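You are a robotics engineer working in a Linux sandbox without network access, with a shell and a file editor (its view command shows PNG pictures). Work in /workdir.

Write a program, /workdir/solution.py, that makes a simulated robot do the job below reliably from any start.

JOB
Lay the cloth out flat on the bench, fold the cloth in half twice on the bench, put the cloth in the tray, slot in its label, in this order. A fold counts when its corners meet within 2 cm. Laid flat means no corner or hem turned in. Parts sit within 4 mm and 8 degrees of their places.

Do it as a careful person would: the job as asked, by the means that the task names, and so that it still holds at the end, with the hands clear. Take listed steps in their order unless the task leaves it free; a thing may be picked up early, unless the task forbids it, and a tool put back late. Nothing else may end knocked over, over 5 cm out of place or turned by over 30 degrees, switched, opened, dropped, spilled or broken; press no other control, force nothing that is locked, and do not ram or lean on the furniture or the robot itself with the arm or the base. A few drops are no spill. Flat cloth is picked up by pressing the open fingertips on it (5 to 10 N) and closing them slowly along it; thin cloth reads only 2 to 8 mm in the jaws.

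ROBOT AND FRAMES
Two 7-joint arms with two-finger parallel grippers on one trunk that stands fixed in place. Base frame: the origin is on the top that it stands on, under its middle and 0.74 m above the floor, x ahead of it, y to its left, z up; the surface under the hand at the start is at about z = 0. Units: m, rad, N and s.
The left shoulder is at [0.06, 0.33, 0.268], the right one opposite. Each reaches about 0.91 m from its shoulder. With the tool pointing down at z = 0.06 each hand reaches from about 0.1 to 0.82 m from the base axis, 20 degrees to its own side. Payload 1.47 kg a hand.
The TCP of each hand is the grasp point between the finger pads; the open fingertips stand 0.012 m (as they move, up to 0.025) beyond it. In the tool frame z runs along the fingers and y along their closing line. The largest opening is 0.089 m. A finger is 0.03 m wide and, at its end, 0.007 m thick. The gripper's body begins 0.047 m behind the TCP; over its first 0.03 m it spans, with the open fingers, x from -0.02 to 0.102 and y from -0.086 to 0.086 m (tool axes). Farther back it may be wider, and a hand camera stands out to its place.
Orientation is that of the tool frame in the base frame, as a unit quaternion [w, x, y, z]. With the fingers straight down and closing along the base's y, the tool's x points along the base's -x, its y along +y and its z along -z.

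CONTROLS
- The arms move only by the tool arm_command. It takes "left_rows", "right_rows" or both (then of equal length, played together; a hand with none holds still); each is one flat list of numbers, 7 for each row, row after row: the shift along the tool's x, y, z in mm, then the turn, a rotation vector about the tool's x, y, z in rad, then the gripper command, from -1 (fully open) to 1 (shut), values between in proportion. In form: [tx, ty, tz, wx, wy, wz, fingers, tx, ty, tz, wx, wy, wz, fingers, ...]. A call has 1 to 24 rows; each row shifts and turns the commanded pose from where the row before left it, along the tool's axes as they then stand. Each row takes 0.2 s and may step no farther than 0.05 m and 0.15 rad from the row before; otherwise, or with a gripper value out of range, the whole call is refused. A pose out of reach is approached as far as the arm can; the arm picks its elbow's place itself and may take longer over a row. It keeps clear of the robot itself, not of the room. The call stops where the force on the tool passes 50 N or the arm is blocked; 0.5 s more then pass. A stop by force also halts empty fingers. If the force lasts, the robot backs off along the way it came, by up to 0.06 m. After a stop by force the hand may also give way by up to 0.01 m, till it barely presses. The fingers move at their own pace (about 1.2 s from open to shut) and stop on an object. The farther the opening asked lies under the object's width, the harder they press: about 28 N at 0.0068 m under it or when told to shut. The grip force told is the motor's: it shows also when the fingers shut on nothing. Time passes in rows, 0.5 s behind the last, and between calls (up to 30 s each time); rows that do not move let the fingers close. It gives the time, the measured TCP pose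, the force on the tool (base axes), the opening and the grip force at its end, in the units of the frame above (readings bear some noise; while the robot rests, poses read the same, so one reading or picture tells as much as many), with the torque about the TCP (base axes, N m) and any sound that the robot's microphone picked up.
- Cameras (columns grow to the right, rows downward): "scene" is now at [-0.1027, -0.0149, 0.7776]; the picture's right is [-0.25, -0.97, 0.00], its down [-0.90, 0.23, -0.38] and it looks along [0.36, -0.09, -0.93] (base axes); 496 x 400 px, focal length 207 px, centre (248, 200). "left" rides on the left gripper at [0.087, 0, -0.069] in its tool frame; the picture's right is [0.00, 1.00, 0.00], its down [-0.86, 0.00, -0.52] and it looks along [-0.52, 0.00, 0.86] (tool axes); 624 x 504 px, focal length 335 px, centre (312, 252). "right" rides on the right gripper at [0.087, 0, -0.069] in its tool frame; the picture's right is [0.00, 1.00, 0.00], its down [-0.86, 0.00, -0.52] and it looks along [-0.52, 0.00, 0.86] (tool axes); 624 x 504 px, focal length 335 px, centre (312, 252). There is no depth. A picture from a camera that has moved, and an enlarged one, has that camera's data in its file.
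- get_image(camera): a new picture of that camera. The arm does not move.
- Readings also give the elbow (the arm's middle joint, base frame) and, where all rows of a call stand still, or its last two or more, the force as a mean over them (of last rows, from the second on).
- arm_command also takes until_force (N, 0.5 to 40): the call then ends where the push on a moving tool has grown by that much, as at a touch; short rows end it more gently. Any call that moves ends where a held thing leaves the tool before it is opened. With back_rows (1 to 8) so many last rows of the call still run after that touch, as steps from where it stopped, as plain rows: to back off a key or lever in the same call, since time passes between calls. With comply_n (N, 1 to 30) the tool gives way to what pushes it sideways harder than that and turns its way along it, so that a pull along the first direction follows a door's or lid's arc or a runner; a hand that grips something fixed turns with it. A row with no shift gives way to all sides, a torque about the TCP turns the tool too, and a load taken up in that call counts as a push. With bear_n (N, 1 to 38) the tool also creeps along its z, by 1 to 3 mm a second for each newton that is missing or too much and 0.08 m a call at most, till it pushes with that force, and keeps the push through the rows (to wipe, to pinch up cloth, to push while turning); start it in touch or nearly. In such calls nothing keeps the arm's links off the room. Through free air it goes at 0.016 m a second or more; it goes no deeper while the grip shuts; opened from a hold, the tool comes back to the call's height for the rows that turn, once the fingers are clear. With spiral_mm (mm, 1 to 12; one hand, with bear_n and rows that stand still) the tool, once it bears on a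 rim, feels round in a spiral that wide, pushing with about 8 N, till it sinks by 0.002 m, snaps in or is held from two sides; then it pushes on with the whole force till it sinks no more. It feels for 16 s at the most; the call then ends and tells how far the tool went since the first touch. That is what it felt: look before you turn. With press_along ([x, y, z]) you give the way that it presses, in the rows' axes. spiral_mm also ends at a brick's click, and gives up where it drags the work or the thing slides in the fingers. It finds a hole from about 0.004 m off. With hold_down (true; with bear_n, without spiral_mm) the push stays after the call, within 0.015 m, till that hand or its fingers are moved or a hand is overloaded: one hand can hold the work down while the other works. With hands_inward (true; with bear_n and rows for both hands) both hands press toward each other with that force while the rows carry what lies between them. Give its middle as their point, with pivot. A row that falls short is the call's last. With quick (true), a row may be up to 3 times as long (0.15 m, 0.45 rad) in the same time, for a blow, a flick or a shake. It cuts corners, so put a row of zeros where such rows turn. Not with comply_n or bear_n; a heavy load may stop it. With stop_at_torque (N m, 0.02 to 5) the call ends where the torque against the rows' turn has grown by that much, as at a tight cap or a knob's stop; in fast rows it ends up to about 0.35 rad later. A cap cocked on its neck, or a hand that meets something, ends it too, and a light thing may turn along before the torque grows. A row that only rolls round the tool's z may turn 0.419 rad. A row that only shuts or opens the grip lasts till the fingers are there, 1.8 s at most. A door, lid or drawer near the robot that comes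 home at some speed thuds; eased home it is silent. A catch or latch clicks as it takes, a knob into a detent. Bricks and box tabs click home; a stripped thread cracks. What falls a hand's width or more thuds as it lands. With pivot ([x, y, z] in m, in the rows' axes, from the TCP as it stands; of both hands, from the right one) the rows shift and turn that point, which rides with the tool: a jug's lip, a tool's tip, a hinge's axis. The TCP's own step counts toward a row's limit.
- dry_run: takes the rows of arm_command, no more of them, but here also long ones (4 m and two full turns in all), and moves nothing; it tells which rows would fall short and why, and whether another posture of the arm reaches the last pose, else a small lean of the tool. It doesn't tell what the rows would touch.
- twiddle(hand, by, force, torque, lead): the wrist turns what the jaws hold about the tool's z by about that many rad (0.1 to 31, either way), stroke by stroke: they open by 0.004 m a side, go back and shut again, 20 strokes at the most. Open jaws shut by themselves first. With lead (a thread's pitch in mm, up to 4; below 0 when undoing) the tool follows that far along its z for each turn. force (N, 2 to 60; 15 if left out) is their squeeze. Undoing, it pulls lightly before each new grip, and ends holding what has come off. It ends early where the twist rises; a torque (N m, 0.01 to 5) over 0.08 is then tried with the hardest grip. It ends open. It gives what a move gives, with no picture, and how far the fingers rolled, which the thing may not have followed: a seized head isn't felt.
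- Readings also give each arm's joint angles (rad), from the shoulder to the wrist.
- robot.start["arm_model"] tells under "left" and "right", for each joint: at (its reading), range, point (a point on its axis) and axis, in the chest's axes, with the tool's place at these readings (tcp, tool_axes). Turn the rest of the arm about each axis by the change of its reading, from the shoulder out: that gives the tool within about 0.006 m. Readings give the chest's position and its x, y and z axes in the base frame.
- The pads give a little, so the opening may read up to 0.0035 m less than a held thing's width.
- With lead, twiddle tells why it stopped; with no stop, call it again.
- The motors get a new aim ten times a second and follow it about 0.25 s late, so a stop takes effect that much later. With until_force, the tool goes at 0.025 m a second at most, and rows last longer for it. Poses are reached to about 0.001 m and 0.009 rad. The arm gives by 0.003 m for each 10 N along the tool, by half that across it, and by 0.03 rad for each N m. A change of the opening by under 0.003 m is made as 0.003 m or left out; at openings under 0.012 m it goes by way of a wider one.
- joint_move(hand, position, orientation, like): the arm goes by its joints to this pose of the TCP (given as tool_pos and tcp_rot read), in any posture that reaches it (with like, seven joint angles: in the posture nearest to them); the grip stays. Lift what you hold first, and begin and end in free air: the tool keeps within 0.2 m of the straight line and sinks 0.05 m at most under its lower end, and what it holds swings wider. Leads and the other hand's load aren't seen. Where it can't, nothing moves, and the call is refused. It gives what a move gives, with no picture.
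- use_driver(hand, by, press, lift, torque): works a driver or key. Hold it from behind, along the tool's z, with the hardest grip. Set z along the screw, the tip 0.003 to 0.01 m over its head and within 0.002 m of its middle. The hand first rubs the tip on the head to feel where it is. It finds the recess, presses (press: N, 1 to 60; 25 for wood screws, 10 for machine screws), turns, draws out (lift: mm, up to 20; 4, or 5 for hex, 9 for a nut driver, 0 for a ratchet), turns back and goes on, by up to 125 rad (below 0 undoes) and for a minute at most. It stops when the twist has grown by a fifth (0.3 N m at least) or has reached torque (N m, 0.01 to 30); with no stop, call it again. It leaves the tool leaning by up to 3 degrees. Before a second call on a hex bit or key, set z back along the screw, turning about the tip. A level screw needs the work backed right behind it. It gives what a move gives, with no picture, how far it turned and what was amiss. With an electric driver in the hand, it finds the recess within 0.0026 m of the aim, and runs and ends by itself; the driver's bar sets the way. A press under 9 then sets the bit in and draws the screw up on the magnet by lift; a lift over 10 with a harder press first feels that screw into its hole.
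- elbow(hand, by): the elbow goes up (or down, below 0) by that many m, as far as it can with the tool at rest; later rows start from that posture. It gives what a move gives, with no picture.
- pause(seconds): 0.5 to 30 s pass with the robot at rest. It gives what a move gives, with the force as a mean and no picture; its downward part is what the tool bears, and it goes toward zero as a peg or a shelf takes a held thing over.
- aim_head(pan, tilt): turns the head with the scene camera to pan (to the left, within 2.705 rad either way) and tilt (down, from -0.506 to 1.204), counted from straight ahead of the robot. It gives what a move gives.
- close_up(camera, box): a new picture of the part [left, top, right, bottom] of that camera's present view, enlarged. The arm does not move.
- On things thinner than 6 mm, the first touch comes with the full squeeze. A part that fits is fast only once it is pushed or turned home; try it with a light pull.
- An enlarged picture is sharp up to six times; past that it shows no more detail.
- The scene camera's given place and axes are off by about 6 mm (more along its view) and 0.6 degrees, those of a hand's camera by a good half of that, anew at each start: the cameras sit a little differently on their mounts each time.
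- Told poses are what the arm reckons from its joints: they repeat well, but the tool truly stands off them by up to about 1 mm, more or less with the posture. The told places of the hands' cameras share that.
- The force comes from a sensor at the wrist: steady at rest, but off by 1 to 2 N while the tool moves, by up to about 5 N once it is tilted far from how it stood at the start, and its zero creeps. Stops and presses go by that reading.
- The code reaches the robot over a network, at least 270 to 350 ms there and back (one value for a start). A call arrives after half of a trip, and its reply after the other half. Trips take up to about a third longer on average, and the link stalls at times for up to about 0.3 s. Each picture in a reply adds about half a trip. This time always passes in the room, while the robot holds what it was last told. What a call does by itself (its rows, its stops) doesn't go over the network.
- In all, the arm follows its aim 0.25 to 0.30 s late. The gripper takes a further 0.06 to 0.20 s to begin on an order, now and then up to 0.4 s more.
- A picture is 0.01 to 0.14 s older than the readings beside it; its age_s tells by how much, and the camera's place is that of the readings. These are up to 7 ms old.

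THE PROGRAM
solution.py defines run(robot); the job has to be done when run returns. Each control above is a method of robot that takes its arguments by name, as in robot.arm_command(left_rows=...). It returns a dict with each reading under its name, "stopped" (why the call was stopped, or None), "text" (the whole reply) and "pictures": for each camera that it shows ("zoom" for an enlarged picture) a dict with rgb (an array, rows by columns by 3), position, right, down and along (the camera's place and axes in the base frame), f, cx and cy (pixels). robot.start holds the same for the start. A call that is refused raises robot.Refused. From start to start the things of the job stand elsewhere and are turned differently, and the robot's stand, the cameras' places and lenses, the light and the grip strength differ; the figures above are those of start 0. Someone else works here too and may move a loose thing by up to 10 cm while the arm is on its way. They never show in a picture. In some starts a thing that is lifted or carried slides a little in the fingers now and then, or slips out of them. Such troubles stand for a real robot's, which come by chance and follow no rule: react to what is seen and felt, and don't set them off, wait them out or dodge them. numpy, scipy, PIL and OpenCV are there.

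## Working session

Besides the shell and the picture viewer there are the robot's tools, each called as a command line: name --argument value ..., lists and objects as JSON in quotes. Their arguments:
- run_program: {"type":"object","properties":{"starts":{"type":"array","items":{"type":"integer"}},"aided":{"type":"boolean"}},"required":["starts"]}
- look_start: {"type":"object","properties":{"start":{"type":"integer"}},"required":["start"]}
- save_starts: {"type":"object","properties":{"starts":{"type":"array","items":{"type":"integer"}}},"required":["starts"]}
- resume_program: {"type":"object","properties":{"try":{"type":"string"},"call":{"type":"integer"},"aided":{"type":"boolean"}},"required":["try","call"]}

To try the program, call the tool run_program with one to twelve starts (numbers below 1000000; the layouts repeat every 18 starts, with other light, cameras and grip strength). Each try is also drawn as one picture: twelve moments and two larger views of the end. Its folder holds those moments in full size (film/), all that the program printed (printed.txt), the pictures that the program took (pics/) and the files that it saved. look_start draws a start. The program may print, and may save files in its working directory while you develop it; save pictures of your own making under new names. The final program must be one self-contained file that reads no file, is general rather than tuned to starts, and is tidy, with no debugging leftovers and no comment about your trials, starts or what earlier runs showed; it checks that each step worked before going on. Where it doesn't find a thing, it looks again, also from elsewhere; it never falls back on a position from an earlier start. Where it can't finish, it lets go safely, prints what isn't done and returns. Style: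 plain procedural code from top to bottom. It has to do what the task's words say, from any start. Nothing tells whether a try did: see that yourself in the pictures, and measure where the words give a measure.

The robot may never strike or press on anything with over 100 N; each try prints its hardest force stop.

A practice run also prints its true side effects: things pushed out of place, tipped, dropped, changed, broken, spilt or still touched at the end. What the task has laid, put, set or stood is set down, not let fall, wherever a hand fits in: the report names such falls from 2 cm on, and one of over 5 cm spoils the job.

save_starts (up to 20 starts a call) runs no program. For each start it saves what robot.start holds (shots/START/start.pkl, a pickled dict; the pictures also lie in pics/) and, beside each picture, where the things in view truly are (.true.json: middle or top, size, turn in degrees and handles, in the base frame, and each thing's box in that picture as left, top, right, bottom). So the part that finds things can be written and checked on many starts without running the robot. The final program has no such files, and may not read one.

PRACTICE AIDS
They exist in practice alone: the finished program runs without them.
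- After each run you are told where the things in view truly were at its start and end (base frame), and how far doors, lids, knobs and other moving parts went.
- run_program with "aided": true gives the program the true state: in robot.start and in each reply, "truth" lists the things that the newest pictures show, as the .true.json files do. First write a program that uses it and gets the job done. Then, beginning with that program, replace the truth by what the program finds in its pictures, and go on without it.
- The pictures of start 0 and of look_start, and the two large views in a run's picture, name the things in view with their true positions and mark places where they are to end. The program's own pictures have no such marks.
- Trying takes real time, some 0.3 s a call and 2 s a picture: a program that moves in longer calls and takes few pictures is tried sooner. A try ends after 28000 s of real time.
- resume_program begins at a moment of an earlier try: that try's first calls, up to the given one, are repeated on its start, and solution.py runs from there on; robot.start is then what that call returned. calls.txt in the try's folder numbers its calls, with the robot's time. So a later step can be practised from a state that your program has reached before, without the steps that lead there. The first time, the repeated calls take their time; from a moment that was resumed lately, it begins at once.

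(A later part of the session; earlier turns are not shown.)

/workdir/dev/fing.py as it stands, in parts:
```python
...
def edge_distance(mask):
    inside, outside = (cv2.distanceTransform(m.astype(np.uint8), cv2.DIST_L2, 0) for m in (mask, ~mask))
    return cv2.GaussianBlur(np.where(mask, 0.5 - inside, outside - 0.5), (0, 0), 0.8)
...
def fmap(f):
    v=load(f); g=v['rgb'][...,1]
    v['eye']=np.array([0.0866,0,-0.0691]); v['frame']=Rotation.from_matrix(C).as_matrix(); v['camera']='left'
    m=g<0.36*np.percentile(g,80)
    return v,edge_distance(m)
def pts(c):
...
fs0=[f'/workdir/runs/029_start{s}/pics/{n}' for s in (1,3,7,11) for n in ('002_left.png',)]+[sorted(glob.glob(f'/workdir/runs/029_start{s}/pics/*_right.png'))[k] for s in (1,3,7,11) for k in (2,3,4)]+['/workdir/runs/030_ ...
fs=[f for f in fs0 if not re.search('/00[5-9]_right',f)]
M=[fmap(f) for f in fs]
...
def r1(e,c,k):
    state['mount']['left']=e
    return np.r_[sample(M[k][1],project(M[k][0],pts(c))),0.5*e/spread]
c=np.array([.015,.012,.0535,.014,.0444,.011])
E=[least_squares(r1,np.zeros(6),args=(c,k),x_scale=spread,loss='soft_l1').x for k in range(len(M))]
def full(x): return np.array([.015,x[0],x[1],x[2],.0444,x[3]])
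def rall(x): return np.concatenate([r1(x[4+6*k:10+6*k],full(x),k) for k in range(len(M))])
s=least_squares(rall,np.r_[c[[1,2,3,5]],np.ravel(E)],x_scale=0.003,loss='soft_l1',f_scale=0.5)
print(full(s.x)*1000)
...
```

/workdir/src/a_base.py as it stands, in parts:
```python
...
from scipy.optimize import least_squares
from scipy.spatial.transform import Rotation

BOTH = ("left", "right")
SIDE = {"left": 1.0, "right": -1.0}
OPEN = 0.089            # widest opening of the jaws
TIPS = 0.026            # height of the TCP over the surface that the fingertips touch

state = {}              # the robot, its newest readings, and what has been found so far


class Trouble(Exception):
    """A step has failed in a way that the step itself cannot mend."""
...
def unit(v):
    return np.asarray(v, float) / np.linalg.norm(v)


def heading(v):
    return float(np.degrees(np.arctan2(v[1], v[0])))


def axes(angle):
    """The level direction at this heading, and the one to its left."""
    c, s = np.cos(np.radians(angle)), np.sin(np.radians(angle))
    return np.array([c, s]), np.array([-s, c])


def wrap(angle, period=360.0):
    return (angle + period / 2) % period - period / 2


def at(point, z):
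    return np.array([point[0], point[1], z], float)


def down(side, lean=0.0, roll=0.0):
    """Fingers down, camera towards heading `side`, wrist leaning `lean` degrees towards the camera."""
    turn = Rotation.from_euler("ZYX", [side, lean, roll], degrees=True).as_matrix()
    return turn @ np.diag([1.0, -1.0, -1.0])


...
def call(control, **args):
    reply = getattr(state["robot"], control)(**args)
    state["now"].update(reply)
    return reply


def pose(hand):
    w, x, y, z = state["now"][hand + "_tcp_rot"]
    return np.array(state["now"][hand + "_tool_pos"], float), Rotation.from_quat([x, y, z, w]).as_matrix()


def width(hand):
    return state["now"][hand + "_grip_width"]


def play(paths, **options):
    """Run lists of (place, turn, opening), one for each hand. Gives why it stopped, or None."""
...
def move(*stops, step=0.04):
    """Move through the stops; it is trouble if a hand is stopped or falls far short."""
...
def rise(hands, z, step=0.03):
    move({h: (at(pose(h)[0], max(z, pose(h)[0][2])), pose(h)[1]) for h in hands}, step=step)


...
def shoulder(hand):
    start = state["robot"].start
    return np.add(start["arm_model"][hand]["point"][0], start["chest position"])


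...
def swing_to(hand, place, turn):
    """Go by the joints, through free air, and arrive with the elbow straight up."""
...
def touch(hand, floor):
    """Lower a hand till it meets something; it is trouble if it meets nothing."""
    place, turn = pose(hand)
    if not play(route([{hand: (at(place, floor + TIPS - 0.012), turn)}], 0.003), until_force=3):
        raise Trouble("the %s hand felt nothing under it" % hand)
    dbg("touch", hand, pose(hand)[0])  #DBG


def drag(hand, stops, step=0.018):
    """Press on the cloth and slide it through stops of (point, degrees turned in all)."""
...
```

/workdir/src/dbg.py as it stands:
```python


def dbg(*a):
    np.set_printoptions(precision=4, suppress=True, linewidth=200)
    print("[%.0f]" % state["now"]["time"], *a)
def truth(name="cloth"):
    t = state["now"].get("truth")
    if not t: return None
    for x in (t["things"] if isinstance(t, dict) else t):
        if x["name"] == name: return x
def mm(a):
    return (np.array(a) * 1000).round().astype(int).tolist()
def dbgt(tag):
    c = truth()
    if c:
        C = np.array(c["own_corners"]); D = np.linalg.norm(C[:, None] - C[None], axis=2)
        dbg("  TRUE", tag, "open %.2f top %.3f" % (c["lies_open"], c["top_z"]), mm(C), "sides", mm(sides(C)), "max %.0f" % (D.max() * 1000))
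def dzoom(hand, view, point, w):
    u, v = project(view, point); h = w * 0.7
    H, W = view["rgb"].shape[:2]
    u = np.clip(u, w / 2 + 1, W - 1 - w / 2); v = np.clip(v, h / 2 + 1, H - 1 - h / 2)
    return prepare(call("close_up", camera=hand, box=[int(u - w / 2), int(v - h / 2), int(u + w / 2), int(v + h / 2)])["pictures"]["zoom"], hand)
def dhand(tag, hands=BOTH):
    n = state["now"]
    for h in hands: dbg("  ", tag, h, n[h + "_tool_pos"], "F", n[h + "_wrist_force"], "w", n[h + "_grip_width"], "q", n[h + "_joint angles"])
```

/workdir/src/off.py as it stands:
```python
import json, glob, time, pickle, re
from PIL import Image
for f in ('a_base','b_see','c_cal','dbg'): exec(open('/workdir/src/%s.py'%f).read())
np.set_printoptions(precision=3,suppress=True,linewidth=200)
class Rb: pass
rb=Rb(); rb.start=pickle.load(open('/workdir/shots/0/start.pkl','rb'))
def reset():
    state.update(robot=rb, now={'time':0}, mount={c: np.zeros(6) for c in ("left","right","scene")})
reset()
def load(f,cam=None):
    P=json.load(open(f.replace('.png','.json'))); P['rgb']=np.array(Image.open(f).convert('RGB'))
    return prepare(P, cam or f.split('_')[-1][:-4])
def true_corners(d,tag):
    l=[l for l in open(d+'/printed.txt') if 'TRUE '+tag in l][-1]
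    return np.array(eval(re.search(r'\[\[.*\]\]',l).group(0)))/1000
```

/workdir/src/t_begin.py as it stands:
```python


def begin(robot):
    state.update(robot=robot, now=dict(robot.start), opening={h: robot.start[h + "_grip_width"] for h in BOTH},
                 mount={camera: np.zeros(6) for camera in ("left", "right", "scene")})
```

```bash
cd /workdir/dev; python3 - <<'E'
s=open('fing.py').read()
s=s.replace("""    m=g<0.36*np.percentile(g,80)
    return v,edge_distance(m)""","""    g=cv2.resize(v['rgb'][...,0],None,fx=3,fy=3,interpolation=cv2.INTER_CUBIC); g=cv2.GaussianBlur(g,(0,0),1.5)
    k=np.ones((19,19),np.uint8); hi,lo=cv2.dilate(g,k),cv2.erode(g,k); white=np.percentile(g,80)
    m=np.where((hi>0.4*white)&(lo<0.3*white),g<(hi+lo)/2,g<0.3*white)
    v['f']*=3; v['centre']=v['centre']*3+1
    return v,edge_distance(m)/3""")
s=s[:s.index("W=[]")]
s=s.replace("fs=[f for f in fs0 if not re.search('/00[5-9]_right',f)]","fs=[f for f in fs0 if not re.search('/00[5-9]_right',f)]+['/workdir/runs/030_start0/pics/008_left.png','/workdir/runs/030_start0/pics/012_left.png','/workdir/runs/029_start1/pics/022_left.png','/workdir/runs/029_start3/pics/022_left.png','/workdir/runs/029_start7/pics/022_left.png','/workdir/runs/029_start11/pics/022_left.png']; fs.sort(key=lambda f:(f.split('/')[3],f[-8:]))").replace("f_scale=0.5","f_scale=0.2").replace("0.5*e/spread","0.25*e/spread").replace("loss='soft_l1').x","loss='soft_l1',f_scale=0.3).x")
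open('fing2.py','w').write(s)
E
python3 fing2.py
```

```text
[15.     9.872 51.568 14.942 44.4   10.532]
029_start1/pics/015_right.png [-1.   1.4  3.2 10.1  2.8 -3.6] 0.09
029_start1/pics/017_right.png [-0.9  1.7  3.1 12.8  2.2 -3.2] 0.19
029_start1/pics/002_left.png [-4.7  3.2 -5.6 -3.4  0.2  2.3] 0.11
029_start1/pics/022_left.png [-4.7  3.2 -5.6 -4.1  0.6  2.5] 0.15
029_start11/pics/015_right.png [-0.2  0.7 -6.2 12.4 -1.  -1.3] 0.14
029_start11/pics/017_right.png [-0.3  0.8 -6.2 12.9 -0.5 -1.2] 0.19
029_start11/pics/002_left.png [ 5.   1.9  7.2 -4.6  4.9 -3. ] 0.08
029_start11/pics/022_left.png [ 5.   2.2  7.1 -1.7  4.9 -3. ] 0.12
029_start3/pics/014_right.png [-1.6 -0.1  0.7  1.5  1.5 -0.2] 0.1
029_start3/pics/017_right.png [-1.4  0.3  0.6  5.5 -0.   0. ] 0.08
029_start3/pics/002_left.png [-2.3 -1.3 -2.8 -1.3  0.2  0.4] 0.11
029_start3/pics/022_left.png [-2.2 -1.1 -2.9  0.8 -0.6  0.5] 0.14
029_start7/pics/015_right.png [ 1.9  0.9 -2.6 -3.6 -2.9 -2.9] 0.08
029_start7/pics/017_right.png [ 1.9  1.  -2.6 -2.2 -3.3 -2.9] 0.19
029_start7/pics/002_left.png [ 0.3  2.5  1.5 -2.5  2.8 -6.8] 0.09
029_start7/pics/022_left.png [ 0.2  2.6  1.4 -1.3  3.2 -6.8] 0.17
030_start0/pics/002_left.png [-2.4 -1.9  3.4  1.   0.1  6.1] 0.15
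030_start0/pics/005_left.png [-2.1 -1.8  3.3  1.3 -1.9  6.4] 0.1
030_start0/pics/008_left.png [-2.4 -2.1  3.5 -1.9 -0.2  6.1] 3.15
030_start0/pics/012_left.png [-2.8 -2.6  3.7 -7.2  3.9  5.6] 0.25
[-0.74   0.574  0.206  1.239  0.839 -0.249] [2.569 1.8   4.14  6.021 2.306 3.938]
```

```bash
cd /workdir/src; cat > b_see.py <<'E'


# ---------------------------------------------------------------- pictures

def prepare(picture, camera):
    """A picture with its colours as floats and its camera's axes as the columns of a matrix."""
    return {"camera": camera, "rgb": np.asarray(picture["rgb"], np.float32), "f": picture["f"],
            "centre": np.array([picture["cx"], picture["cy"]], float), "eye": np.array(picture["position"], float),
            "frame": np.array([picture["right"], picture["down"], picture["along"]], float).T}


def snap(camera):
    view = prepare(call("get_image", camera=camera)["pictures"][camera], camera)
    if camera in BOTH and width(camera) > OPEN - 0.0005 and state["misfit"][camera] > 0.35:
        calibrate(view)
    return view


def mounted(view):
    """Place and axes of a view's camera, with what is known of its mount's error."""
    error = state["mount"][view["camera"]]
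    return view["eye"] + view["frame"] @ error[:3], view["frame"] @ Rotation.from_rotvec(error[3:]).as_matrix()


def project(view, points):
    eye, frame = mounted(view)
    local = (np.asarray(points, float) - eye) @ frame
    return view["centre"] + view["f"] * local[..., :2] / np.maximum(local[..., 2:], 1e-3)


def on_plane(view, pixels, z):
    eye, frame = mounted(view)
    slope = (np.asarray(pixels, float) - view["centre"]) / view["f"]
    ray = slope @ frame[:, :2].T + frame[:, 2]
    return (eye + ray * (z - eye[2]) / np.minimum(ray[..., 2:], -1e-3))[..., :2]


def sample(image, pixels):
    return ndimage.map_coordinates(image, [pixels[..., 1], pixels[..., 0]], order=1, mode="nearest")


def calibrate(view):
    """Find how a hand's camera truly sits on its mount, from the outline of the open fingers."""
    hand = view["camera"]
    grey = cv2.GaussianBlur(cv2.resize(view["rgb"][..., 0], None, fx=3, fy=3, interpolation=cv2.INTER_CUBIC), (0, 0), 1.5)
    window, white = np.ones((19, 19), np.uint8), np.percentile(grey, 80)
    light, dark = cv2.dilate(grey, window), cv2.erode(grey, window)
    finger = np.where((light > 0.4 * white) & (dark < 0.3 * white), grey < (light + dark) / 2, grey < 0.3 * white)
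    inside, outside = (cv2.distanceTransform(m.astype(np.uint8), cv2.DIST_L2, 0) for m in (finger, ~finger))
    distance = cv2.GaussianBlur(np.where(finger, 0.5 - inside, outside - 0.5), (0, 0), 0.8)
    edges = np.concatenate([np.linspace(*edge) for edge in FINGER_EDGES]) / 1000
    edges = np.r_[edges, edges * [1, -1, 1]]
    in_tool = dict(view, eye=CAMERA_PLACE, frame=CAMERA_AXES)
    spread, before = np.array([0.004] * 3 + [0.006] * 3), state["mount"][hand]

    def miss(error):
        state["mount"][hand] = error
        return np.r_[sample(distance, 3 * project(in_tool, edges) + 1), 0.75 * error / spread]

    fit = least_squares(miss, before, x_scale=spread, loss="soft_l1")
    misfit = float(np.sqrt(np.mean(fit.fun[:-6] ** 2)))
    state["mount"][hand] = fit.x if misfit < state["misfit"][hand] else before
    state["misfit"][hand] = min(misfit, state["misfit"][hand])
    dbg("calibrate", hand, (fit.x * 1000).round(1), "%.2f" % misfit)  #DBG


def tint(view, other):
    """How much redder each pixel is than the pale bench: log of red over green (1) or over blue (2)."""
    colour = cv2.GaussianBlur(view["rgb"], (0, 0), 0.7) + 4
    ratio = np.log(colour[..., 0] / colour[..., other])
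    return ratio - np.median(ratio[colour[..., 1] >= np.percentile(colour[..., 1], 75)])


def rims(mask):
    return [rim[:, 0] for rim in cv2.findContours(mask.astype(np.uint8), cv2.RETR_EXTERNAL, cv2.CHAIN_APPROX_NONE)[0]]


def is_whole(view, rim):
    return rim.min() > 2 and (rim.max(0) < np.array(view["rgb"].shape[1::-1]) - 3).all()


def cloth_outline(view, z=0.002):
    """Outline of the cloth at height z, and whether the picture holds all of it; None if there is none."""
    red = tint(view, 1)
    count, labels = cv2.connectedComponents((red > 0.52).astype(np.uint8))
    votes = np.bincount(labels[red > 0.68], minlength=count)
    if votes.max() < 40:
        return None, False
    rim = max(rims(labels == votes.argmax()), key=len)
    return on_plane(view, rim, z), is_whole(view, rim)


def corner(outline, u, v):
    """The corner of an outline that points along u + v."""
    a, b = outline @ u, outline @ v
    tip = np.argmax(a + b)
    near = np.hypot(a - a[tip], b - b[tip]) < 0.018
    return a[near].max() * u + b[near].max() * v


def corners(outline, ahead=0.0):
    """Far right, far left, near left and near right corner, with far about the heading `ahead`."""
    angle = cv2.minAreaRect((outline * 1000).astype(np.float32))[2]
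    u, v = axes(ahead + wrap(angle - ahead, 90))
    return np.array([corner(outline, u * s, v * t) for s, t in ((1, -1), (1, 1), (-1, 1), (-1, -1))])


def sides(quad):
    """Lengths of the far, left, near and right side."""
    return np.linalg.norm(np.roll(quad, -1, 0) - quad, axis=1)


def area(outline):
    return cv2.contourArea((outline * 1000).astype(np.float32)) / 1e6


def off_outline(view, rim, boxes, spot):
    """Distance in pixels of each point of a rim from the outline of boxes that stand at (x, y, heading)."""
    u, v = axes(spot[2])
    gaps = []
    for along, across, heights in boxes:
        tips = project(view, [at(spot[:2] + a * u + b * v, z) for a in along for b in across for z in heights])
        planes = ConvexHull(tips).equations
        gaps.append((rim @ planes[:, :2].T + planes[:, 2]).max(1))
    return np.min(gaps, 0) + 0.5


def find_wooden(view, boxes, turns):
    """Where a wooden thing of this shape stands in a view, as (x, y, heading); None if it is not seen."""
    along, across, heights = boxes[0]
    size, best = np.sort([np.ptp(along), np.ptp(across)]), (0.55, None)
    bridge = np.ones((2 * int(0.003 * view["f"] / view["eye"][2]) + 1,) * 2, np.uint8)
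    for rim in rims(cv2.morphologyEx((tint(view, 2) > 0.25).astype(np.uint8), cv2.MORPH_CLOSE, bridge)):
        middle, extent, angle = cv2.minAreaRect((on_plane(view, rim, heights[1]) * 1000).astype(np.float32))
        if not is_whole(view, rim) or (np.abs(np.sort(extent) / 1000 - 1.1 * size) > 0.12 * size + 0.008).any():
            continue
        for quarter in range(turns):
            guess = [*np.divide(middle, 1000), angle + 90 * quarter]
            fit = least_squares(lambda spot: off_outline(view, rim, boxes, spot), guess, loss="cauchy",
                                x_scale=[0.001, 0.001, 1.0])
            score = np.mean(np.abs(fit.fun) < 1.2 + 0.0006 * view["f"] / view["eye"][2])
            if score > best[0]:
                best = score, fit.x
    dbg("find", view["camera"], len(boxes), "%.2f" % best[0], best[1])  #DBG
    return best[1]


def overlook(point, z, side=0.0):
    """A pose at height z from which the hand's camera has this point of the bench in free view."""
    return at(point[:2] + axes(side)[0] * (0.42 * z - 0.058), z), down(side)
E
python3 - <<'E'
s=open('a_base.py').read()
s=s.replace("from scipy.spatial.transform","from scipy.spatial import ConvexHull\nfrom scipy.spatial.transform")
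s=s.replace('''
state = {} ''','''
# The hand's camera, and edges of the open finger (two ends in mm, points on it), in the tool frame.
CAMERA_PLACE = np.array([0.0866, 0.0, -0.0691])
CAMERA_AXES = np.array([[0.0, 1.0, 0.0], [-0.8559, 0.0, -0.5171], [-0.5171, 0.0, 0.8559]]).T
FINGER_EDGES = (((15, 46.6, 9.9), (15, 50.6, 9.9), 5), ((15, 51.6, 8), (15, 51.6, -4), 12),
                ((9, 44.4, 10.5), (-8, 44.4, 10.5), 14), ((-15, 44.4, 4.5), (-15, 44.4, -17.5), 18))

# Shapes as boxes (along, across, heights): the tray with its label holder, and the label's stand.
TRAY = (((-0.112, 0.112), (-0.112, 0.112), (0.009, 0.039)), ((-0.112, -0.1045), (-0.037, 0.037), (0.039, 0.063)))
STAND = (((-0.010, 0.010), (-0.037, 0.037), (0.009, 0.023)),)

state = {} ''')
open('a_base.py','w').write(s)
s=open('off.py').read()
s=s.replace("'c_cal',","").replace('for c in ("left","right","scene")})','for c in ("left","right","scene")}, misfit={h:1.5 for h in BOTH})')
open('off.py','w').write(s)
s=open('t_begin.py').read()
s=s.replace('"scene")})','"scene")}, misfit={h: 1.5 for h in BOTH})')
open('t_begin.py','w').write(s)
E
mv c_cal.py ../dev/; cat > /tmp/c.py <<'E'
exec(open('/workdir/src/off.py').read())
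for s in (1,3,7,11):
    d=f'/workdir/runs/029_start{s}'; reset()
    fs=sorted(f for f in glob.glob(d+'/pics/*.png') if int(f.split('/')[-1][:3])>12)
    V=[load(f) for f in fs]; L=load(d+'/pics/002_left.png')
    t=time.time(); calibrate(L); print(time.time()-t); calibrate(V[0])
    C=true_corners(d,'flat')[:,:2]
    print(s,'overlook',mm(corners(cloth_outline(V[0])[0])-C),'hover',mm(corner(cloth_outline(V[2])[0],np.array([1.,0]),np.array([0,-1.]))-C[0]),mm(corner(cloth_outline(V[4])[0],np.array([1.,0]),np.array([0,1.]))-C[1]))
    t=time.time(); find_wooden(L,TRAY,4); print(time.time()-t); find_wooden(L,STAND,2)
reset(); d='/workdir/runs/030_start0/pics/'; calibrate(load(d+'002_left.png'))
find_wooden(load(d+'002_left.png'),TRAY,4)
for f in ('002_left','026_left','030_left','034_left'): find_wooden(load(d+f+'.png'),STAND,2)
find_wooden(load('/workdir/runs/031_start0/pics/003_left.png'),STAND,2)
for i in range(18):
    reset(); find_wooden(load(f'/workdir/shots/{i}/pics/000_scene.png'),TRAY,4)
E
python3 /tmp/c.py
```

```text
[0] calibrate left [-4.7  3.5 -5.8 -0.7  0.1  2.4] 0.30
0.1235036849975586
[0] calibrate right [-1.1  1.8  3.  13.5  3.4 -3.7] 0.39
1 overlook [[-1, -1], [-1, 0], [5, -3], [0, 0]] hover [0, 0] [-2, 1]
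[0] find left 2 0.91 [0.378  0.0094 0.0388]
0.05528759956359863
[0] find left 1 0.69 [ -0.0724   0.2699 243.9368]
[0] calibrate left [-2.3 -1.1 -2.9  1.2 -0.1  0.6] 0.29
0.07581567764282227
[0] calibrate right [-1.5  0.2  0.5  4.9  1.  -0.1] 0.24
3 overlook [[-2, -1], [-2, 0], [2, -1], [-1, 1]] hover [-1, 0] [-1, 1]
[0] find left 2 0.86 [0.3783 0.4095 0.0103]
0.04967355728149414
[0] find left 1 0.55 None
[0] calibrate left [ 0.3  2.8  1.3  0.8  2.5 -6.8] 0.26
0.06840348243713379
[0] calibrate right [ 1.9  1.  -2.6 -2.  -2.9 -2.9] 0.26
7 overlook [[-3, -1], [-3, -1], [1, -2], [-3, -1]] hover [-1, 1] [-3, 1]
[0] find left 2 0.87 [0.3769 0.0095 0.0915]
0.058563947677612305
[0] find left 1 0.78 [ -0.1017  -0.3031 -58.4594]
[0] calibrate left [ 5.   2.2  7.  -1.2  5.4 -3.1] 0.33
0.07523250579833984
[0] calibrate right [-0.2  0.9 -6.2 14.1 -1.3 -1.3] 0.59
11 overlook [[3, 0], [4, 0], [11, -1], [6, 5]] hover [2, 0] [-1, 1]
[0] find left 2 0.80 [  0.3794   0.0098 359.867 ]
0.07146120071411133
[0] find left 1 0.71 [ 0.5497 -0.031  -0.0364]
[0] calibrate left [-2.3 -1.6  3.2  3.6 -0.6  6.5] 0.52
[0] find left 2 0.83 [  0.3811   0.0104 360.1687]
[0] find left 1 0.60 [  0.5523  -0.0299 179.1547]
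[0] find left 1 0.66 [  0.5506  -0.0273 179.7848]
[0] find left 1 0.55 None
[0] find left 1 0.55 None
[0] find left 1 0.74 [ 0.5503 -0.0289 -0.1731]
[0] find scene 2 0.86 [0.381  0.0057 0.5882]
[0] find scene 2 0.91 [ 0.3883  0.0119 90.1226]
[0] find scene 2 0.93 [ 0.3883  0.019  90.8035]
[0] find scene 2 0.87 [0.3568 0.4135 0.7603]
[0] find scene 2 0.94 [0.3776 0.0088 0.0264]
[0] find scene 2 0.92 [0.3773 0.0159 0.2578]
[0] find scene 2 0.90 [  0.3705   0.0135 180.5335]
[0] find scene 2 0.94 [ 0.3732  0.0146 89.1385]
[0] find scene 2 0.95 [ 0.3933  0.0142 89.5165]
[0] find scene 2 0.88 [  0.3776   0.0124 360.4482]
[0] find scene 2 0.85 [  0.3944   0.0195 270.3011]
[0] find scene 2 0.85 [ 0.3742  0.014  90.9789]
[0] find scene 2 0.93 [ 0.3813  0.0131 89.2909]
[0] find scene 2 0.92 [ 0.3791  0.0161 90.0919]
[0] find scene 2 0.93 [ 0.3764  0.0045 90.1022]
[0] find scene 2 0.85 [ 0.3826  0.0066 91.1038]
[0] find scene 2 0.82 [ 0.3862  0.0088 90.6112]
[0] find scene 2 0.96 [  0.3732   0.0148 270.2585]
```

```bash
cd /workdir/src; python3 - <<'E'
s=open('b_see.py').read()
s=s.replace("spread, before = np.array([0.004] * 3 + [0.006] * 3)","spread, before = np.array([0.004] * 3 + [0.002, 0.003, 0.006])")
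s=s.replace("def find_wooden(view, boxes, turns):","def find_wooden(view, boxes, turns, near=(0.4, 0.0), within=0.7):")
s=s.replace("""        if not is_whole(view, rim) or (np.abs(np.sort(extent) / 1000 - 1.1 * size) > 0.12 * size + 0.008).any():
            continue""","""        middle, unlike = np.divide(middle, 1000), np.abs(np.sort(extent) / 1000 - 1.1 * size) > 0.12 * size + 0.008
        if unlike.any() or not is_whole(view, rim) or np.linalg.norm(middle - near) > within:
            continue""").replace("[*np.divide(middle, 1000), angle","[*middle, angle")
s=s[:s.index("def overlook")]+'''def overlook(hand, point, z, side=0.0):
    """A pose at height z, within easy reach, from which the hand's camera has this point in free view."""
    base = shoulder(hand)[:2]
    out = point[:2] + axes(side)[0] * (0.42 * z - 0.058) - base
    return at(base + unit(out) * np.clip(np.linalg.norm(out), 0.33, 0.62), z), down(side)
'''
open('b_see.py','w').write(s)
E
cat > c_find.py <<'E'


# ---------------------------------------------------------------- finding things

def park_left():
    """The left hand waits over the tray, out of the right hand's way."""
    move({"left": (*overlook("left", state["tray"][:2] + [0.03, 0], 0.25), OPEN)})


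def find_tray():
    """Find the tray with the scene camera, or else from the left hand, and then look at it from above."""
    view = prepare(state["robot"].start["pictures"]["scene"], "scene")
    tray = find_wooden(view, TRAY, 4)
    here = pose("left")[0][:2]
    for point in ([] if tray is None else [tray[:2] + [0.03, 0]]) + [here, here + [0, 0.12], here - [0, 0.15]]:
        swing_to("left", *overlook("left", point, 0.25))
        tray = find_wooden(snap("left"), TRAY, 4)
        if tray is not None:
            state["tray"] = tray
            return
    raise Trouble("the tray was not found")


def see_cloth(guess, z=0.33):
    """The whole outline of the cloth, seen from the right hand, which looks around if it has to."""
    others = [guess + shift for shift in ([0, 0.2], [0, -0.2], [0.1, 0.4], [0.15, 0])]
    for _ in range(7):
        move({"right": (*overlook("right", guess, z), OPEN)})
        outline, whole = cloth_outline(snap("right"))
        if whole:
            dbgt("seen"); dbg("seen", mm(corners(outline)), mm(sides(corners(outline))), "%.4f" % area(outline))  #DBG
            return outline
        if outline is not None:
            guess, z = (outline.min(0) + outline.max(0)) / 2, min(z + 0.05, 0.38)
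        elif others:
            guess, z = others.pop(0), 0.33
    raise Trouble("the cloth was not found")


def find_cloth():
    seen = [cloth_outline(prepare(picture, camera))[0] for camera, picture in state["robot"].start["pictures"].items()]
    points = np.concatenate([outline for outline in seen if outline is not None] or [[pose("right")[0][:2]]])
    guess = (points.min(0) + points.max(0)) / 2
    swing_to("right", *overlook("right", guess, 0.33))
    return see_cloth(guess)
E
cat > d_cloth.py <<'E'


# ---------------------------------------------------------------- the cloth

def work_place():
    """The middle of the free bench beside the tray, where both hands reach."""
    return np.array([0.39, min(state["tray"][1] - 0.32, 0.0)])


def pair(middle, z, ahead, half, side=0.0, lean=0.0):
    """Both hands abreast, facing the heading `ahead`, their cameras turned outward by `side` degrees."""
    return {h: (at(middle + SIDE[h] * half * axes(ahead)[1], z), down(ahead + SIDE[h] * side, lean)) for h in BOTH}


def with_jaws(stop, opening):
    return {hand: (*goal, opening) for hand, goal in stop.items()}


def pinch(opening):
    """Press both hands on the cloth and close them along it. Gives half the distance between them."""
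    for hand in BOTH:
        touch(hand, 0.0)
    steps = [opening] + list(np.linspace(opening, 0.012, 2 + int(opening / 0.015))) + [0.0] * 3
    play({h: [(*pose(h), w) for w in steps] for h in BOTH}, bear_n=7)
    dhand("pinch")  #DBG
    return np.linalg.norm((pose("left")[0] - pose("right")[0])[:2]) / 2


def is_flat(outline):
    lengths = sides(corners(outline))
    return area(outline) > 0.96 * CLOTH ** 2 and lengths.min() > 0.955 * CLOTH


def lay_flat(outline):
    """Press on the edge that lies open and draw the cloth along by it, which pulls its pleats out."""
    quad = corners(outline)
    edge = heading(quad[1] - quad[2])
    grip = (quad[1] + quad[2]) / 2 - 0.025 * axes(edge)[1]
    move({"right": (at(grip, 0.12), down(-30), 0.0)}, {"right": (at(grip, 0.055), down(-30))})
    touch("right", 0.0)
    x, y = work_place()
    drag("right", [([x + 0.02, grip[1] + 0.04], -edge / 2), ([x + 0.03, grip[1] + 0.14], -edge), ([x, y + 0.12], -edge)])
    rise(["right"], 0.10)
    return see_cloth(work_place())


def far_corners(guesses, ahead):
    """Each hand looks at the far corner of the cloth on its side."""
    u, v = axes(ahead)
    found = {}
    for hand in BOTH:
        outline = cloth_outline(snap(hand))[0]
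        found[hand] = corner(outline, u, SIDE[hand] * v)
    dbgt("corners"); dbg("far corners", mm(found["right"]), mm(found["left"]))  #DBG
    return found


def over_corners(found, z, inward):
    ahead = heading(found["left"] - found["right"]) - 90
    middle = (found["left"] + found["right"]) / 2 - 0.005 * axes(ahead)[0]
    return pair(middle, z, ahead, np.linalg.norm(found["left"] - found["right"]) / 2 - inward)


def first_fold(outline):
    """Hang the cloth by two corners, lay its lower half down, and bring the corners onto the other two."""
    quad = corners(outline)
    found, ahead = {"right": quad[0], "left": quad[1]}, heading(quad[1] - quad[0]) - 90
    move({"right": with_jaws(over_corners(found, 0.12, 0.024), 0.03)["right"]})
    move(with_jaws(over_corners(found, 0.09, 0.024), 0.03))
    found = far_corners(found, ahead)
    move(over_corners(found, 0.036, 0.024), step=0.02)
    half = pinch(0.03) - 0.002
    middle = (pose("left")[0] + pose("right")[0])[:2] / 2
    top = work_place() + [0.07, 0.0]
    turned = -58 * top[1]
    u = axes(turned)[0]
    move(pair(middle, 0.06, ahead, half), pair(top, 0.32, turned, half), step=0.025)
    dhand("lifted")  #DBG
    move(*[pair(top - back * u, z, turned, half) for back, z in ((0.02, 0.29), (0.185, 0.135), (0.10, 0.115))], step=0.015)
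    dhand("laid")  #DBG
    found = far_corners(found, turned)
    ahead = heading(found["left"] - found["right"]) - 90
    u, v = axes(ahead)
    middle = (found["left"] + found["right"]) / 2 - 0.005 * u
    move(pair(middle - 0.03 * u, 0.07, ahead, half), pair(middle, 0.045, ahead, half), step=0.012)
    move(pair(middle, 0.029, ahead, half - 0.008), step=0.005)
    play({h: [(*pose(h), 0.0)] * 4 for h in BOTH}, bear_n=3)
    play({h: [(pose(h)[0] + at(SIDE[h] * v, 0) * 0.011 * k, pose(h)[1], 0.03 * k) for k in (0.25, 0.5, 0.75, 1)]
          for h in BOTH}, bear_n=3)
    rise(BOTH, 0.08, 0.015)
    snap("left"); snap("right")  #DBG
    park_left()
    return see_cloth(middle - 0.07 * u, 0.28), ahead


def turn_strip(outline, ahead):
    """Press on the middle of the folded strip and turn it till it points ahead."""
    quad = corners(outline, ahead)
    middle, ahead = quad.mean(0), heading(quad[1] - quad[0]) - 90
    move({"right": (at(middle, 0.10), down(ahead), 0.07)}, {"right": (at(middle, 0.04), down(ahead))})
    touch("right", -0.005)
    goal = work_place() + [0.02, 0.06]
    drag("right", [(middle + [0.02, 0], 90 - ahead), (goal, 90 - ahead)], 0.015)
    rise(["right"], 0.10)
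    return see_cloth(goal, 0.28)


def approach(middle, ahead, half, opening):
    """Bring both hands, cameras outward, close over a line across the cloth."""
    move({"right": (*pair(middle, 0.10, ahead, half + 0.03, 90, 12)["right"], opening)})
    move(with_jaws(pair(middle, 0.10, ahead, half, 90, 12), opening))
    snap("left"); snap("right")  #DBG
    move(pair(middle, 0.042, ahead, half, 90, 12), step=0.02)


def second_fold(outline):
    """Lift the strip by its middle, so that its ends hang together, and lay it down."""
    quad = corners(outline)
    ahead = heading(quad[1] - quad[2])
    u, v = axes(ahead)
    across = (quad[1] + quad[2] - quad[0] - quad[3]) @ v / 2
    middle = (quad[1] + quad[2]) / 2 - across / 2 * v
    approach(middle, ahead, across / 2 - 0.022, 0.06)
    half = pinch(0.06) - 0.001
    move(*[pair(middle + forth * u, z, ahead, half, 90, 12) for forth, z in ((0, 0.05), (-0.04, 0.17))], step=0.015)
    dhand("lifted"); snap("left"); snap("right"); dbgt("hang")  #DBG
    move(*[pair(middle + forth * u, z, ahead, half, 90, 12) for forth, z in ((-0.025, 0.15), (0.10, 0.045), (0.11, 0.035))], step=0.012)
    play({h: [(*pose(h), 0.04)] * 3 for h in BOTH})
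    rise(BOTH, 0.10, 0.015)
    snap("left"); snap("right")  #DBG
    park_left()
    return see_cloth(middle + 0.04 * u, 0.2)


def put_in_tray(outline):
    """Pinch the packet by its folded edge, carry it hanging, and lay it down on the tray's floor."""
    quad = corners(outline)
    ahead = heading(quad[1] - quad[0]) - 90
    middle = (quad[0] + quad[1]) / 2 - 0.021 * axes(ahead)[0]
    approach(middle, ahead, sides(quad)[0] / 2 - 0.024, 0.05)
    half = pinch(0.05) - 0.001
    tray, facing = state["tray"][:2], wrap(state["tray"][2], 90)
    u = axes(facing)[0]
    lean = 12 if np.linalg.norm(tray - shoulder("right")[:2]) < 0.65 else 25
    move(pair(middle, 0.05, ahead, half, 90, 12), pair(middle - 0.06 * axes(ahead)[0], 0.20, ahead, half, 90, 12), step=0.015)
    dhand("lifted"); snap("left"); snap("right"); dbgt("hang")  #DBG
    move(pair(tray - 0.065 * u, 0.20, facing, half, 90, lean), step=0.025)
    snap("left"); snap("right"); dbgt("over tray")  #DBG
    move(*[pair(tray + forth * u, z, facing, half, 90, lean) for forth, z in ((-0.065, 0.175), (-0.05, 0.155), (0.045, 0.062), (0.055, 0.05))], step=0.012)
    dhand("laid"); snap("left"); snap("right"); dbgt("laid")  #DBG
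    play({h: [(*pose(h), 0.035)] * 3 for h in BOTH})
    rise(BOTH, 0.13, 0.015)
    move({"right": (*overlook("right", work_place(), 0.2, -90), OPEN)})
    park_left()
    snap("left"); dbgt("in tray")  #DBG
E
python3 - <<'E'
s=open('a_base.py').read()
s=s.replace("TIPS = 0.026 ","CLOTH = 0.28            # length of the cloth's sides\nTIPS = 0.026 ")
open('a_base.py','w').write(s)
s=open('dbg.py').read()
s=s.replace('''        dbg("  TRUE", tag,''','''        others = [(mm(t["centre"]), t["yaw"]) for t in state["now"]["truth"] if t["name"] in ("tray", "label card") and "centre" in t]
        if others != state.get("others", others): dbg("OTHERS", state["others"], "->", others)
        state["others"] = others
        dbg("  TRUE", tag,''')
open('dbg.py','w').write(s)
E
cat > t_all.py <<'E'

def run(robot):
    begin(robot)
    find_tray()
    outline = find_cloth()
    outline = lay_flat(outline); dbg("flat?", is_flat(outline))
    outline, ahead = first_fold(outline)
    outline = turn_strip(outline, ahead)
    outline = second_fold(outline)
    put_in_tray(outline)
E
cat a_base.py b_see.py c_find.py d_cloth.py dbg.py t_begin.py t_all.py > ../solution.py
```

```text
(no output)
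```

run_program --starts '[21,22]' --aided true

```text
start 21: the program ran to its end; ended at 186 s after 83 calls; force stops 0; side effects: none; picture: runs/032_start21/film.png
truly, at the start (base frame, m): cloth middle [0.294, -0.287, 0.006], its own corners [[0.414, -0.409, 0.003], [0.447, -0.204, 0.005], [0.157, -0.186, 0.001], [0.149, -0.324, 0.001]], 60% lying open; bench top [0.225, 0.18, 0.0], turned 90.0 degrees; tray top [0.38, 0.41, 0.014], turned 90.0 degrees; label card middle [0.55, 0.37, 0.035], turned 90.0 degrees; tray middle [0.38, 0.41, 0.037], turned 90.0 degrees; fabric project board middle [0.42, 0.41, 0.012], turned 90.0 degrees
truly, at the end (base frame, m): cloth middle [0.404, 0.403, 0.026], its own corners [[0.34, 0.429, 0.015], [0.331, 0.448, 0.018], [0.327, 0.469, 0.017], [0.334, 0.444, 0.015]], 21% lying open; bench top [0.225, 0.18, 0.0], turned 90.0 degrees; tray top [0.38, 0.41, 0.014], turned 90.0 degrees; label card middle [0.55, 0.37, 0.035], turned 90.0 degrees; tray middle [0.38, 0.41, 0.037], turned 90.0 degrees; fabric project board middle [0.42, 0.41, 0.012], turned 90.0 degrees
 F [1.4, -1.7, 5.7] w 0.0032 q [0.094, 0.187, 0.429, 2.552, 0.332, 0.332, 1.761]
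[120]    pinch right [0.4036, 0.0155, 0.0286] F [-1.2, 1.0, 6.1] w 0.0045 q [0.405, 0.356, 0.344, 2.323, 0.113, 0.33, 2.189]
[123] short left [0.3632 0.1084 0.17  ] [-0.0008  0.0004 -0.004 ]
[123] short right [0.3622 0.0169 0.17  ] [ 0.0004 -0.0005 -0.0039]
[123]    lifted left [0.3624, 0.1088, 0.166] F [1.1, -0.1, 0.3] w 0.0029 q [0.117, -0.335, 0.422, 2.567, 0.44, 0.827, 1.794]
[123]    lifted right [0.3626, 0.0164, 0.1661] F [-0.8, 0.2, -0.7] w 0.0029 q [0.403, -0.049, 0.398, 2.325, 0.246, 0.731, 2.213]
[123]   TRUE hang open 0.09 top 0.164 [[372, 132, 20], [358, 103, 18], [370, 127, 14], [372, 123, 16]] sides [32, 27, 5, 10] max 32
[140] calibrate right [ 2.2  4.8  4.2 -6.  -1.6 -2.1] 0.44
[140]   TRUE seen open 0.24 top 0.034 [[423, 128, 1], [391, 110, 1], [390, 127, 1], [425, 125, 2]] sides [37, 17, 35, 4] max 37
[140] seen [[525, -17], [529, 143], [391, 130], [399, -14]] [160, 139, 145, 126] 0.0199
[152] touch left [0.5082 0.1189 0.0339]
[154] touch right [0.5046 0.0079 0.0274]
[159]    pinch left [0.5091, 0.1166, 0.0292] F [0.3, 0.4, 7.4] w 0.0072 q [0.04, 0.407, 0.353, 2.213, 0.126, 0.475, 1.796]
[159]    pinch right [0.5047, 0.0096, 0.0288] F [-1.8, 0.9, 7.3] w 0.008 q [0.346, 0.539, 0.278, 2.0, 0.047, 0.501, 2.126]
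[162] short left [0.4477 0.1173 0.2   ] [-0.0023  0.0009 -0.004 ]
[162] short right [0.4449 0.0123 0.2   ] [-0.0007 -0.0019 -0.005 ]
[162]    lifted left [0.4454, 0.1182, 0.196] F [0.7, -1.8, 0.3] w 0.0064 q [0.016, -0.126, 0.394, 2.29, 0.307, 0.911, 1.772]
[162]    lifted right [0.4442, 0.0104, 0.195] F [-0.7, 2.1, -1.1] w 0.004 q [0.333, 0.091, 0.342, 2.08, 0.176, 0.846, 2.169]
[162]   TRUE hang open 0.09 top 0.202 [[442, 110, 65], [428, 103, 77], [424, 127, 72], [438, 116, 77]] sides [20, 25, 18, 14] max 26
[168]   TRUE over tray open 0.10 top 0.212 [[312, 426, 69], [294, 429, 89], [295, 456, 79], [299, 436, 83]] sides [27, 29, 21, 22] max 36
[174]    laid left [0.4345, 0.4635, 0.051] F [1.3, -0.3, -0.2] w 0.0064 q [-0.248, 0.244, -0.271, 2.309, 0.571, 0.909, 0.627]
[174]    laid right [0.4337, 0.3574, 0.0492] F [-1.0, 0.1, 0.5] w 0.004 q [0.84, 1.145, 0.354, 0.972, -0.094, 0.693, 2.562]
[174]   TRUE laid open 0.16 top 0.060 [[341, 428, 15], [336, 445, 18], [331, 467, 16], [337, 443, 15]] sides [18, 23, 25, 16] max 40
[185]   TRUE in tray open 0.21 top 0.053 [[340, 429, 15], [331, 448, 18], [327, 469, 17], [334, 444, 15]] sides [21, 21, 26, 16] max 42

start 22: the program ran to its end; ended at 184 s after 82 calls; force stops 0; side effects: none; picture: runs/032_start22/film.png
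truly, at the start (base frame, m): cloth middle [0.213, -0.71, 0.006], its own corners [[0.334, -0.832, 0.003], [0.365, -0.625, 0.005], [0.075, -0.61, 0.001], [0.068, -0.747, 0.001]], 59% lying open; bench top [0.225, -0.22, 0.0], turned 90.0 degrees; tray top [0.38, 0.01, 0.014], turned 90.0 degrees; label card middle [0.55, -0.03, 0.035], turned 90.0 degrees; tray middle [0.38, 0.01, 0.037], turned 90.0 degrees; fabric project board middle [0.42, 0.01, 0.012], turned 90.0 degrees
truly, at the end (base frame, m): cloth middle [0.404, 0.009, 0.02], its own corners [[0.35, 0.099, 0.015], [0.334, 0.071, 0.017], [0.333, 0.073, 0.016], [0.335, 0.076, 0.015]], 24% lying open; bench top [0.225, -0.22, 0.0], turned 90.0 degrees; tray top [0.38, 0.01, 0.014], turned 90.0 degrees; label card middle [0.55, -0.03, 0.035], turned 90.0 degrees; tray middle [0.38, 0.01, 0.037], turned 90.0 degrees; fabric project board middle [0.42, 0.01, 0.012], turned 90.0 degrees
002, 0.709, -0.042, 1.681, 0.248, 0.592, 2.339]
[118]    pinch right [0.41, -0.3033, 0.0287] F [0.7, 0.7, 6.2] w 0.0036 q [-0.127, 0.059, 0.147, 2.665, 0.473, 0.454, 1.171]
[121] short left [ 0.3695 -0.2016  0.17  ] [-0.0006  0.0014 -0.0065]
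[121] short right [ 0.3686 -0.3003  0.17  ] [-0.0015 -0.0001 -0.0036]
[121]    lifted left [0.3689, -0.2002, 0.1635] F [0.0, -0.3, 0.0] w 0.0031 q [1.068, 0.422, -0.068, 1.721, 0.194, 0.84, 2.454]
[121]    lifted right [0.3671, -0.3004, 0.1664] F [0.1, 0.5, -0.4] w 0.0036 q [-0.161, -0.483, 0.122, 2.684, 0.325, 0.974, 1.333]
[121]   TRUE hang open 0.09 top 0.164 [[377, -179, 21], [349, -198, 19], [348, -196, 12], [362, -193, 15]] sides [34, 7, 15, 21] max 35
[139] calibrate right [-0.7 -0.5  5.9  7.8 -0.2 -2.2] 1.14
[139]   TRUE seen open 0.26 top 0.028 [[420, -166, 1], [393, -187, 2], [390, -187, 1], [402, -190, 1]] sides [34, 3, 12, 30] max 37
[139] seen [[532, -326], [537, -185], [393, -186], [387, -334]] [141, 144, 148, 146] 0.0206
[151] touch left [ 0.5149 -0.208   0.0289]
[153] touch right [ 0.5124 -0.3004  0.0275]
[158]    pinch left [0.5157, -0.2115, 0.031] F [0.1, -1.8, 7.2] w 0.0056 q [0.859, 0.953, -0.035, 1.229, 0.241, 0.813, 2.211]
[158]    pinch right [0.5131, -0.2995, 0.0294] F [0.1, 1.7, 7.7] w 0.0039 q [-0.106, 0.309, 0.115, 2.307, 0.337, 0.543, 1.323]
[161] short left [ 0.4553 -0.2093  0.2   ] [-0.0005  0.0021 -0.0073]
[161] short right [ 0.452  -0.2953  0.2   ] [-0.001  -0.0004 -0.0045]
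[161]    lifted left [0.4548, -0.2072, 0.1927] F [-0.5, -0.7, 0.1] w 0.0036 q [0.942, 0.595, -0.066, 1.363, 0.202, 1.038, 2.337]
[161]    lifted right [0.451, -0.2957, 0.1955] F [0.1, 1.2, -0.2] w 0.0036 q [-0.106, -0.218, 0.086, 2.377, 0.269, 1.002, 1.442]
[161]   TRUE hang open 0.06 top 0.194 [[459, -171, 67], [450, -200, 65], [450, -196, 58], [455, -195, 59]] sides [30, 8, 5, 26] max 30
[165]   TRUE over tray open 0.06 top 0.203 [[312, 93, 76], [309, 64, 73], [308, 68, 66], [312, 71, 67]] sides [29, 8, 5, 24] max 29
[171]    laid left [0.4338, 0.0524, 0.0507] F [-0.6, -0.6, 2.3] w 0.0036 q [0.827, 0.246, -0.216, 2.349, 0.494, 0.478, 1.759]
[171]    laid right [0.4346, -0.0322, 0.0502] F [0.0, 0.7, 1.5] w 0.0039 q [0.131, 0.305, 0.489, 2.323, 0.087, 0.431, 2.079]
[171]   TRUE laid open 0.18 top 0.053 [[350, 98, 15], [337, 68, 17], [335, 71, 16], [337, 74, 15]] sides [33, 4, 4, 27] max 33
[183]   TRUE in tray open 0.24 top 0.039 [[350, 99, 15], [334, 71, 17], [333, 73, 16], [335, 76, 15]] sides [32, 2, 4, 27] max 32
```

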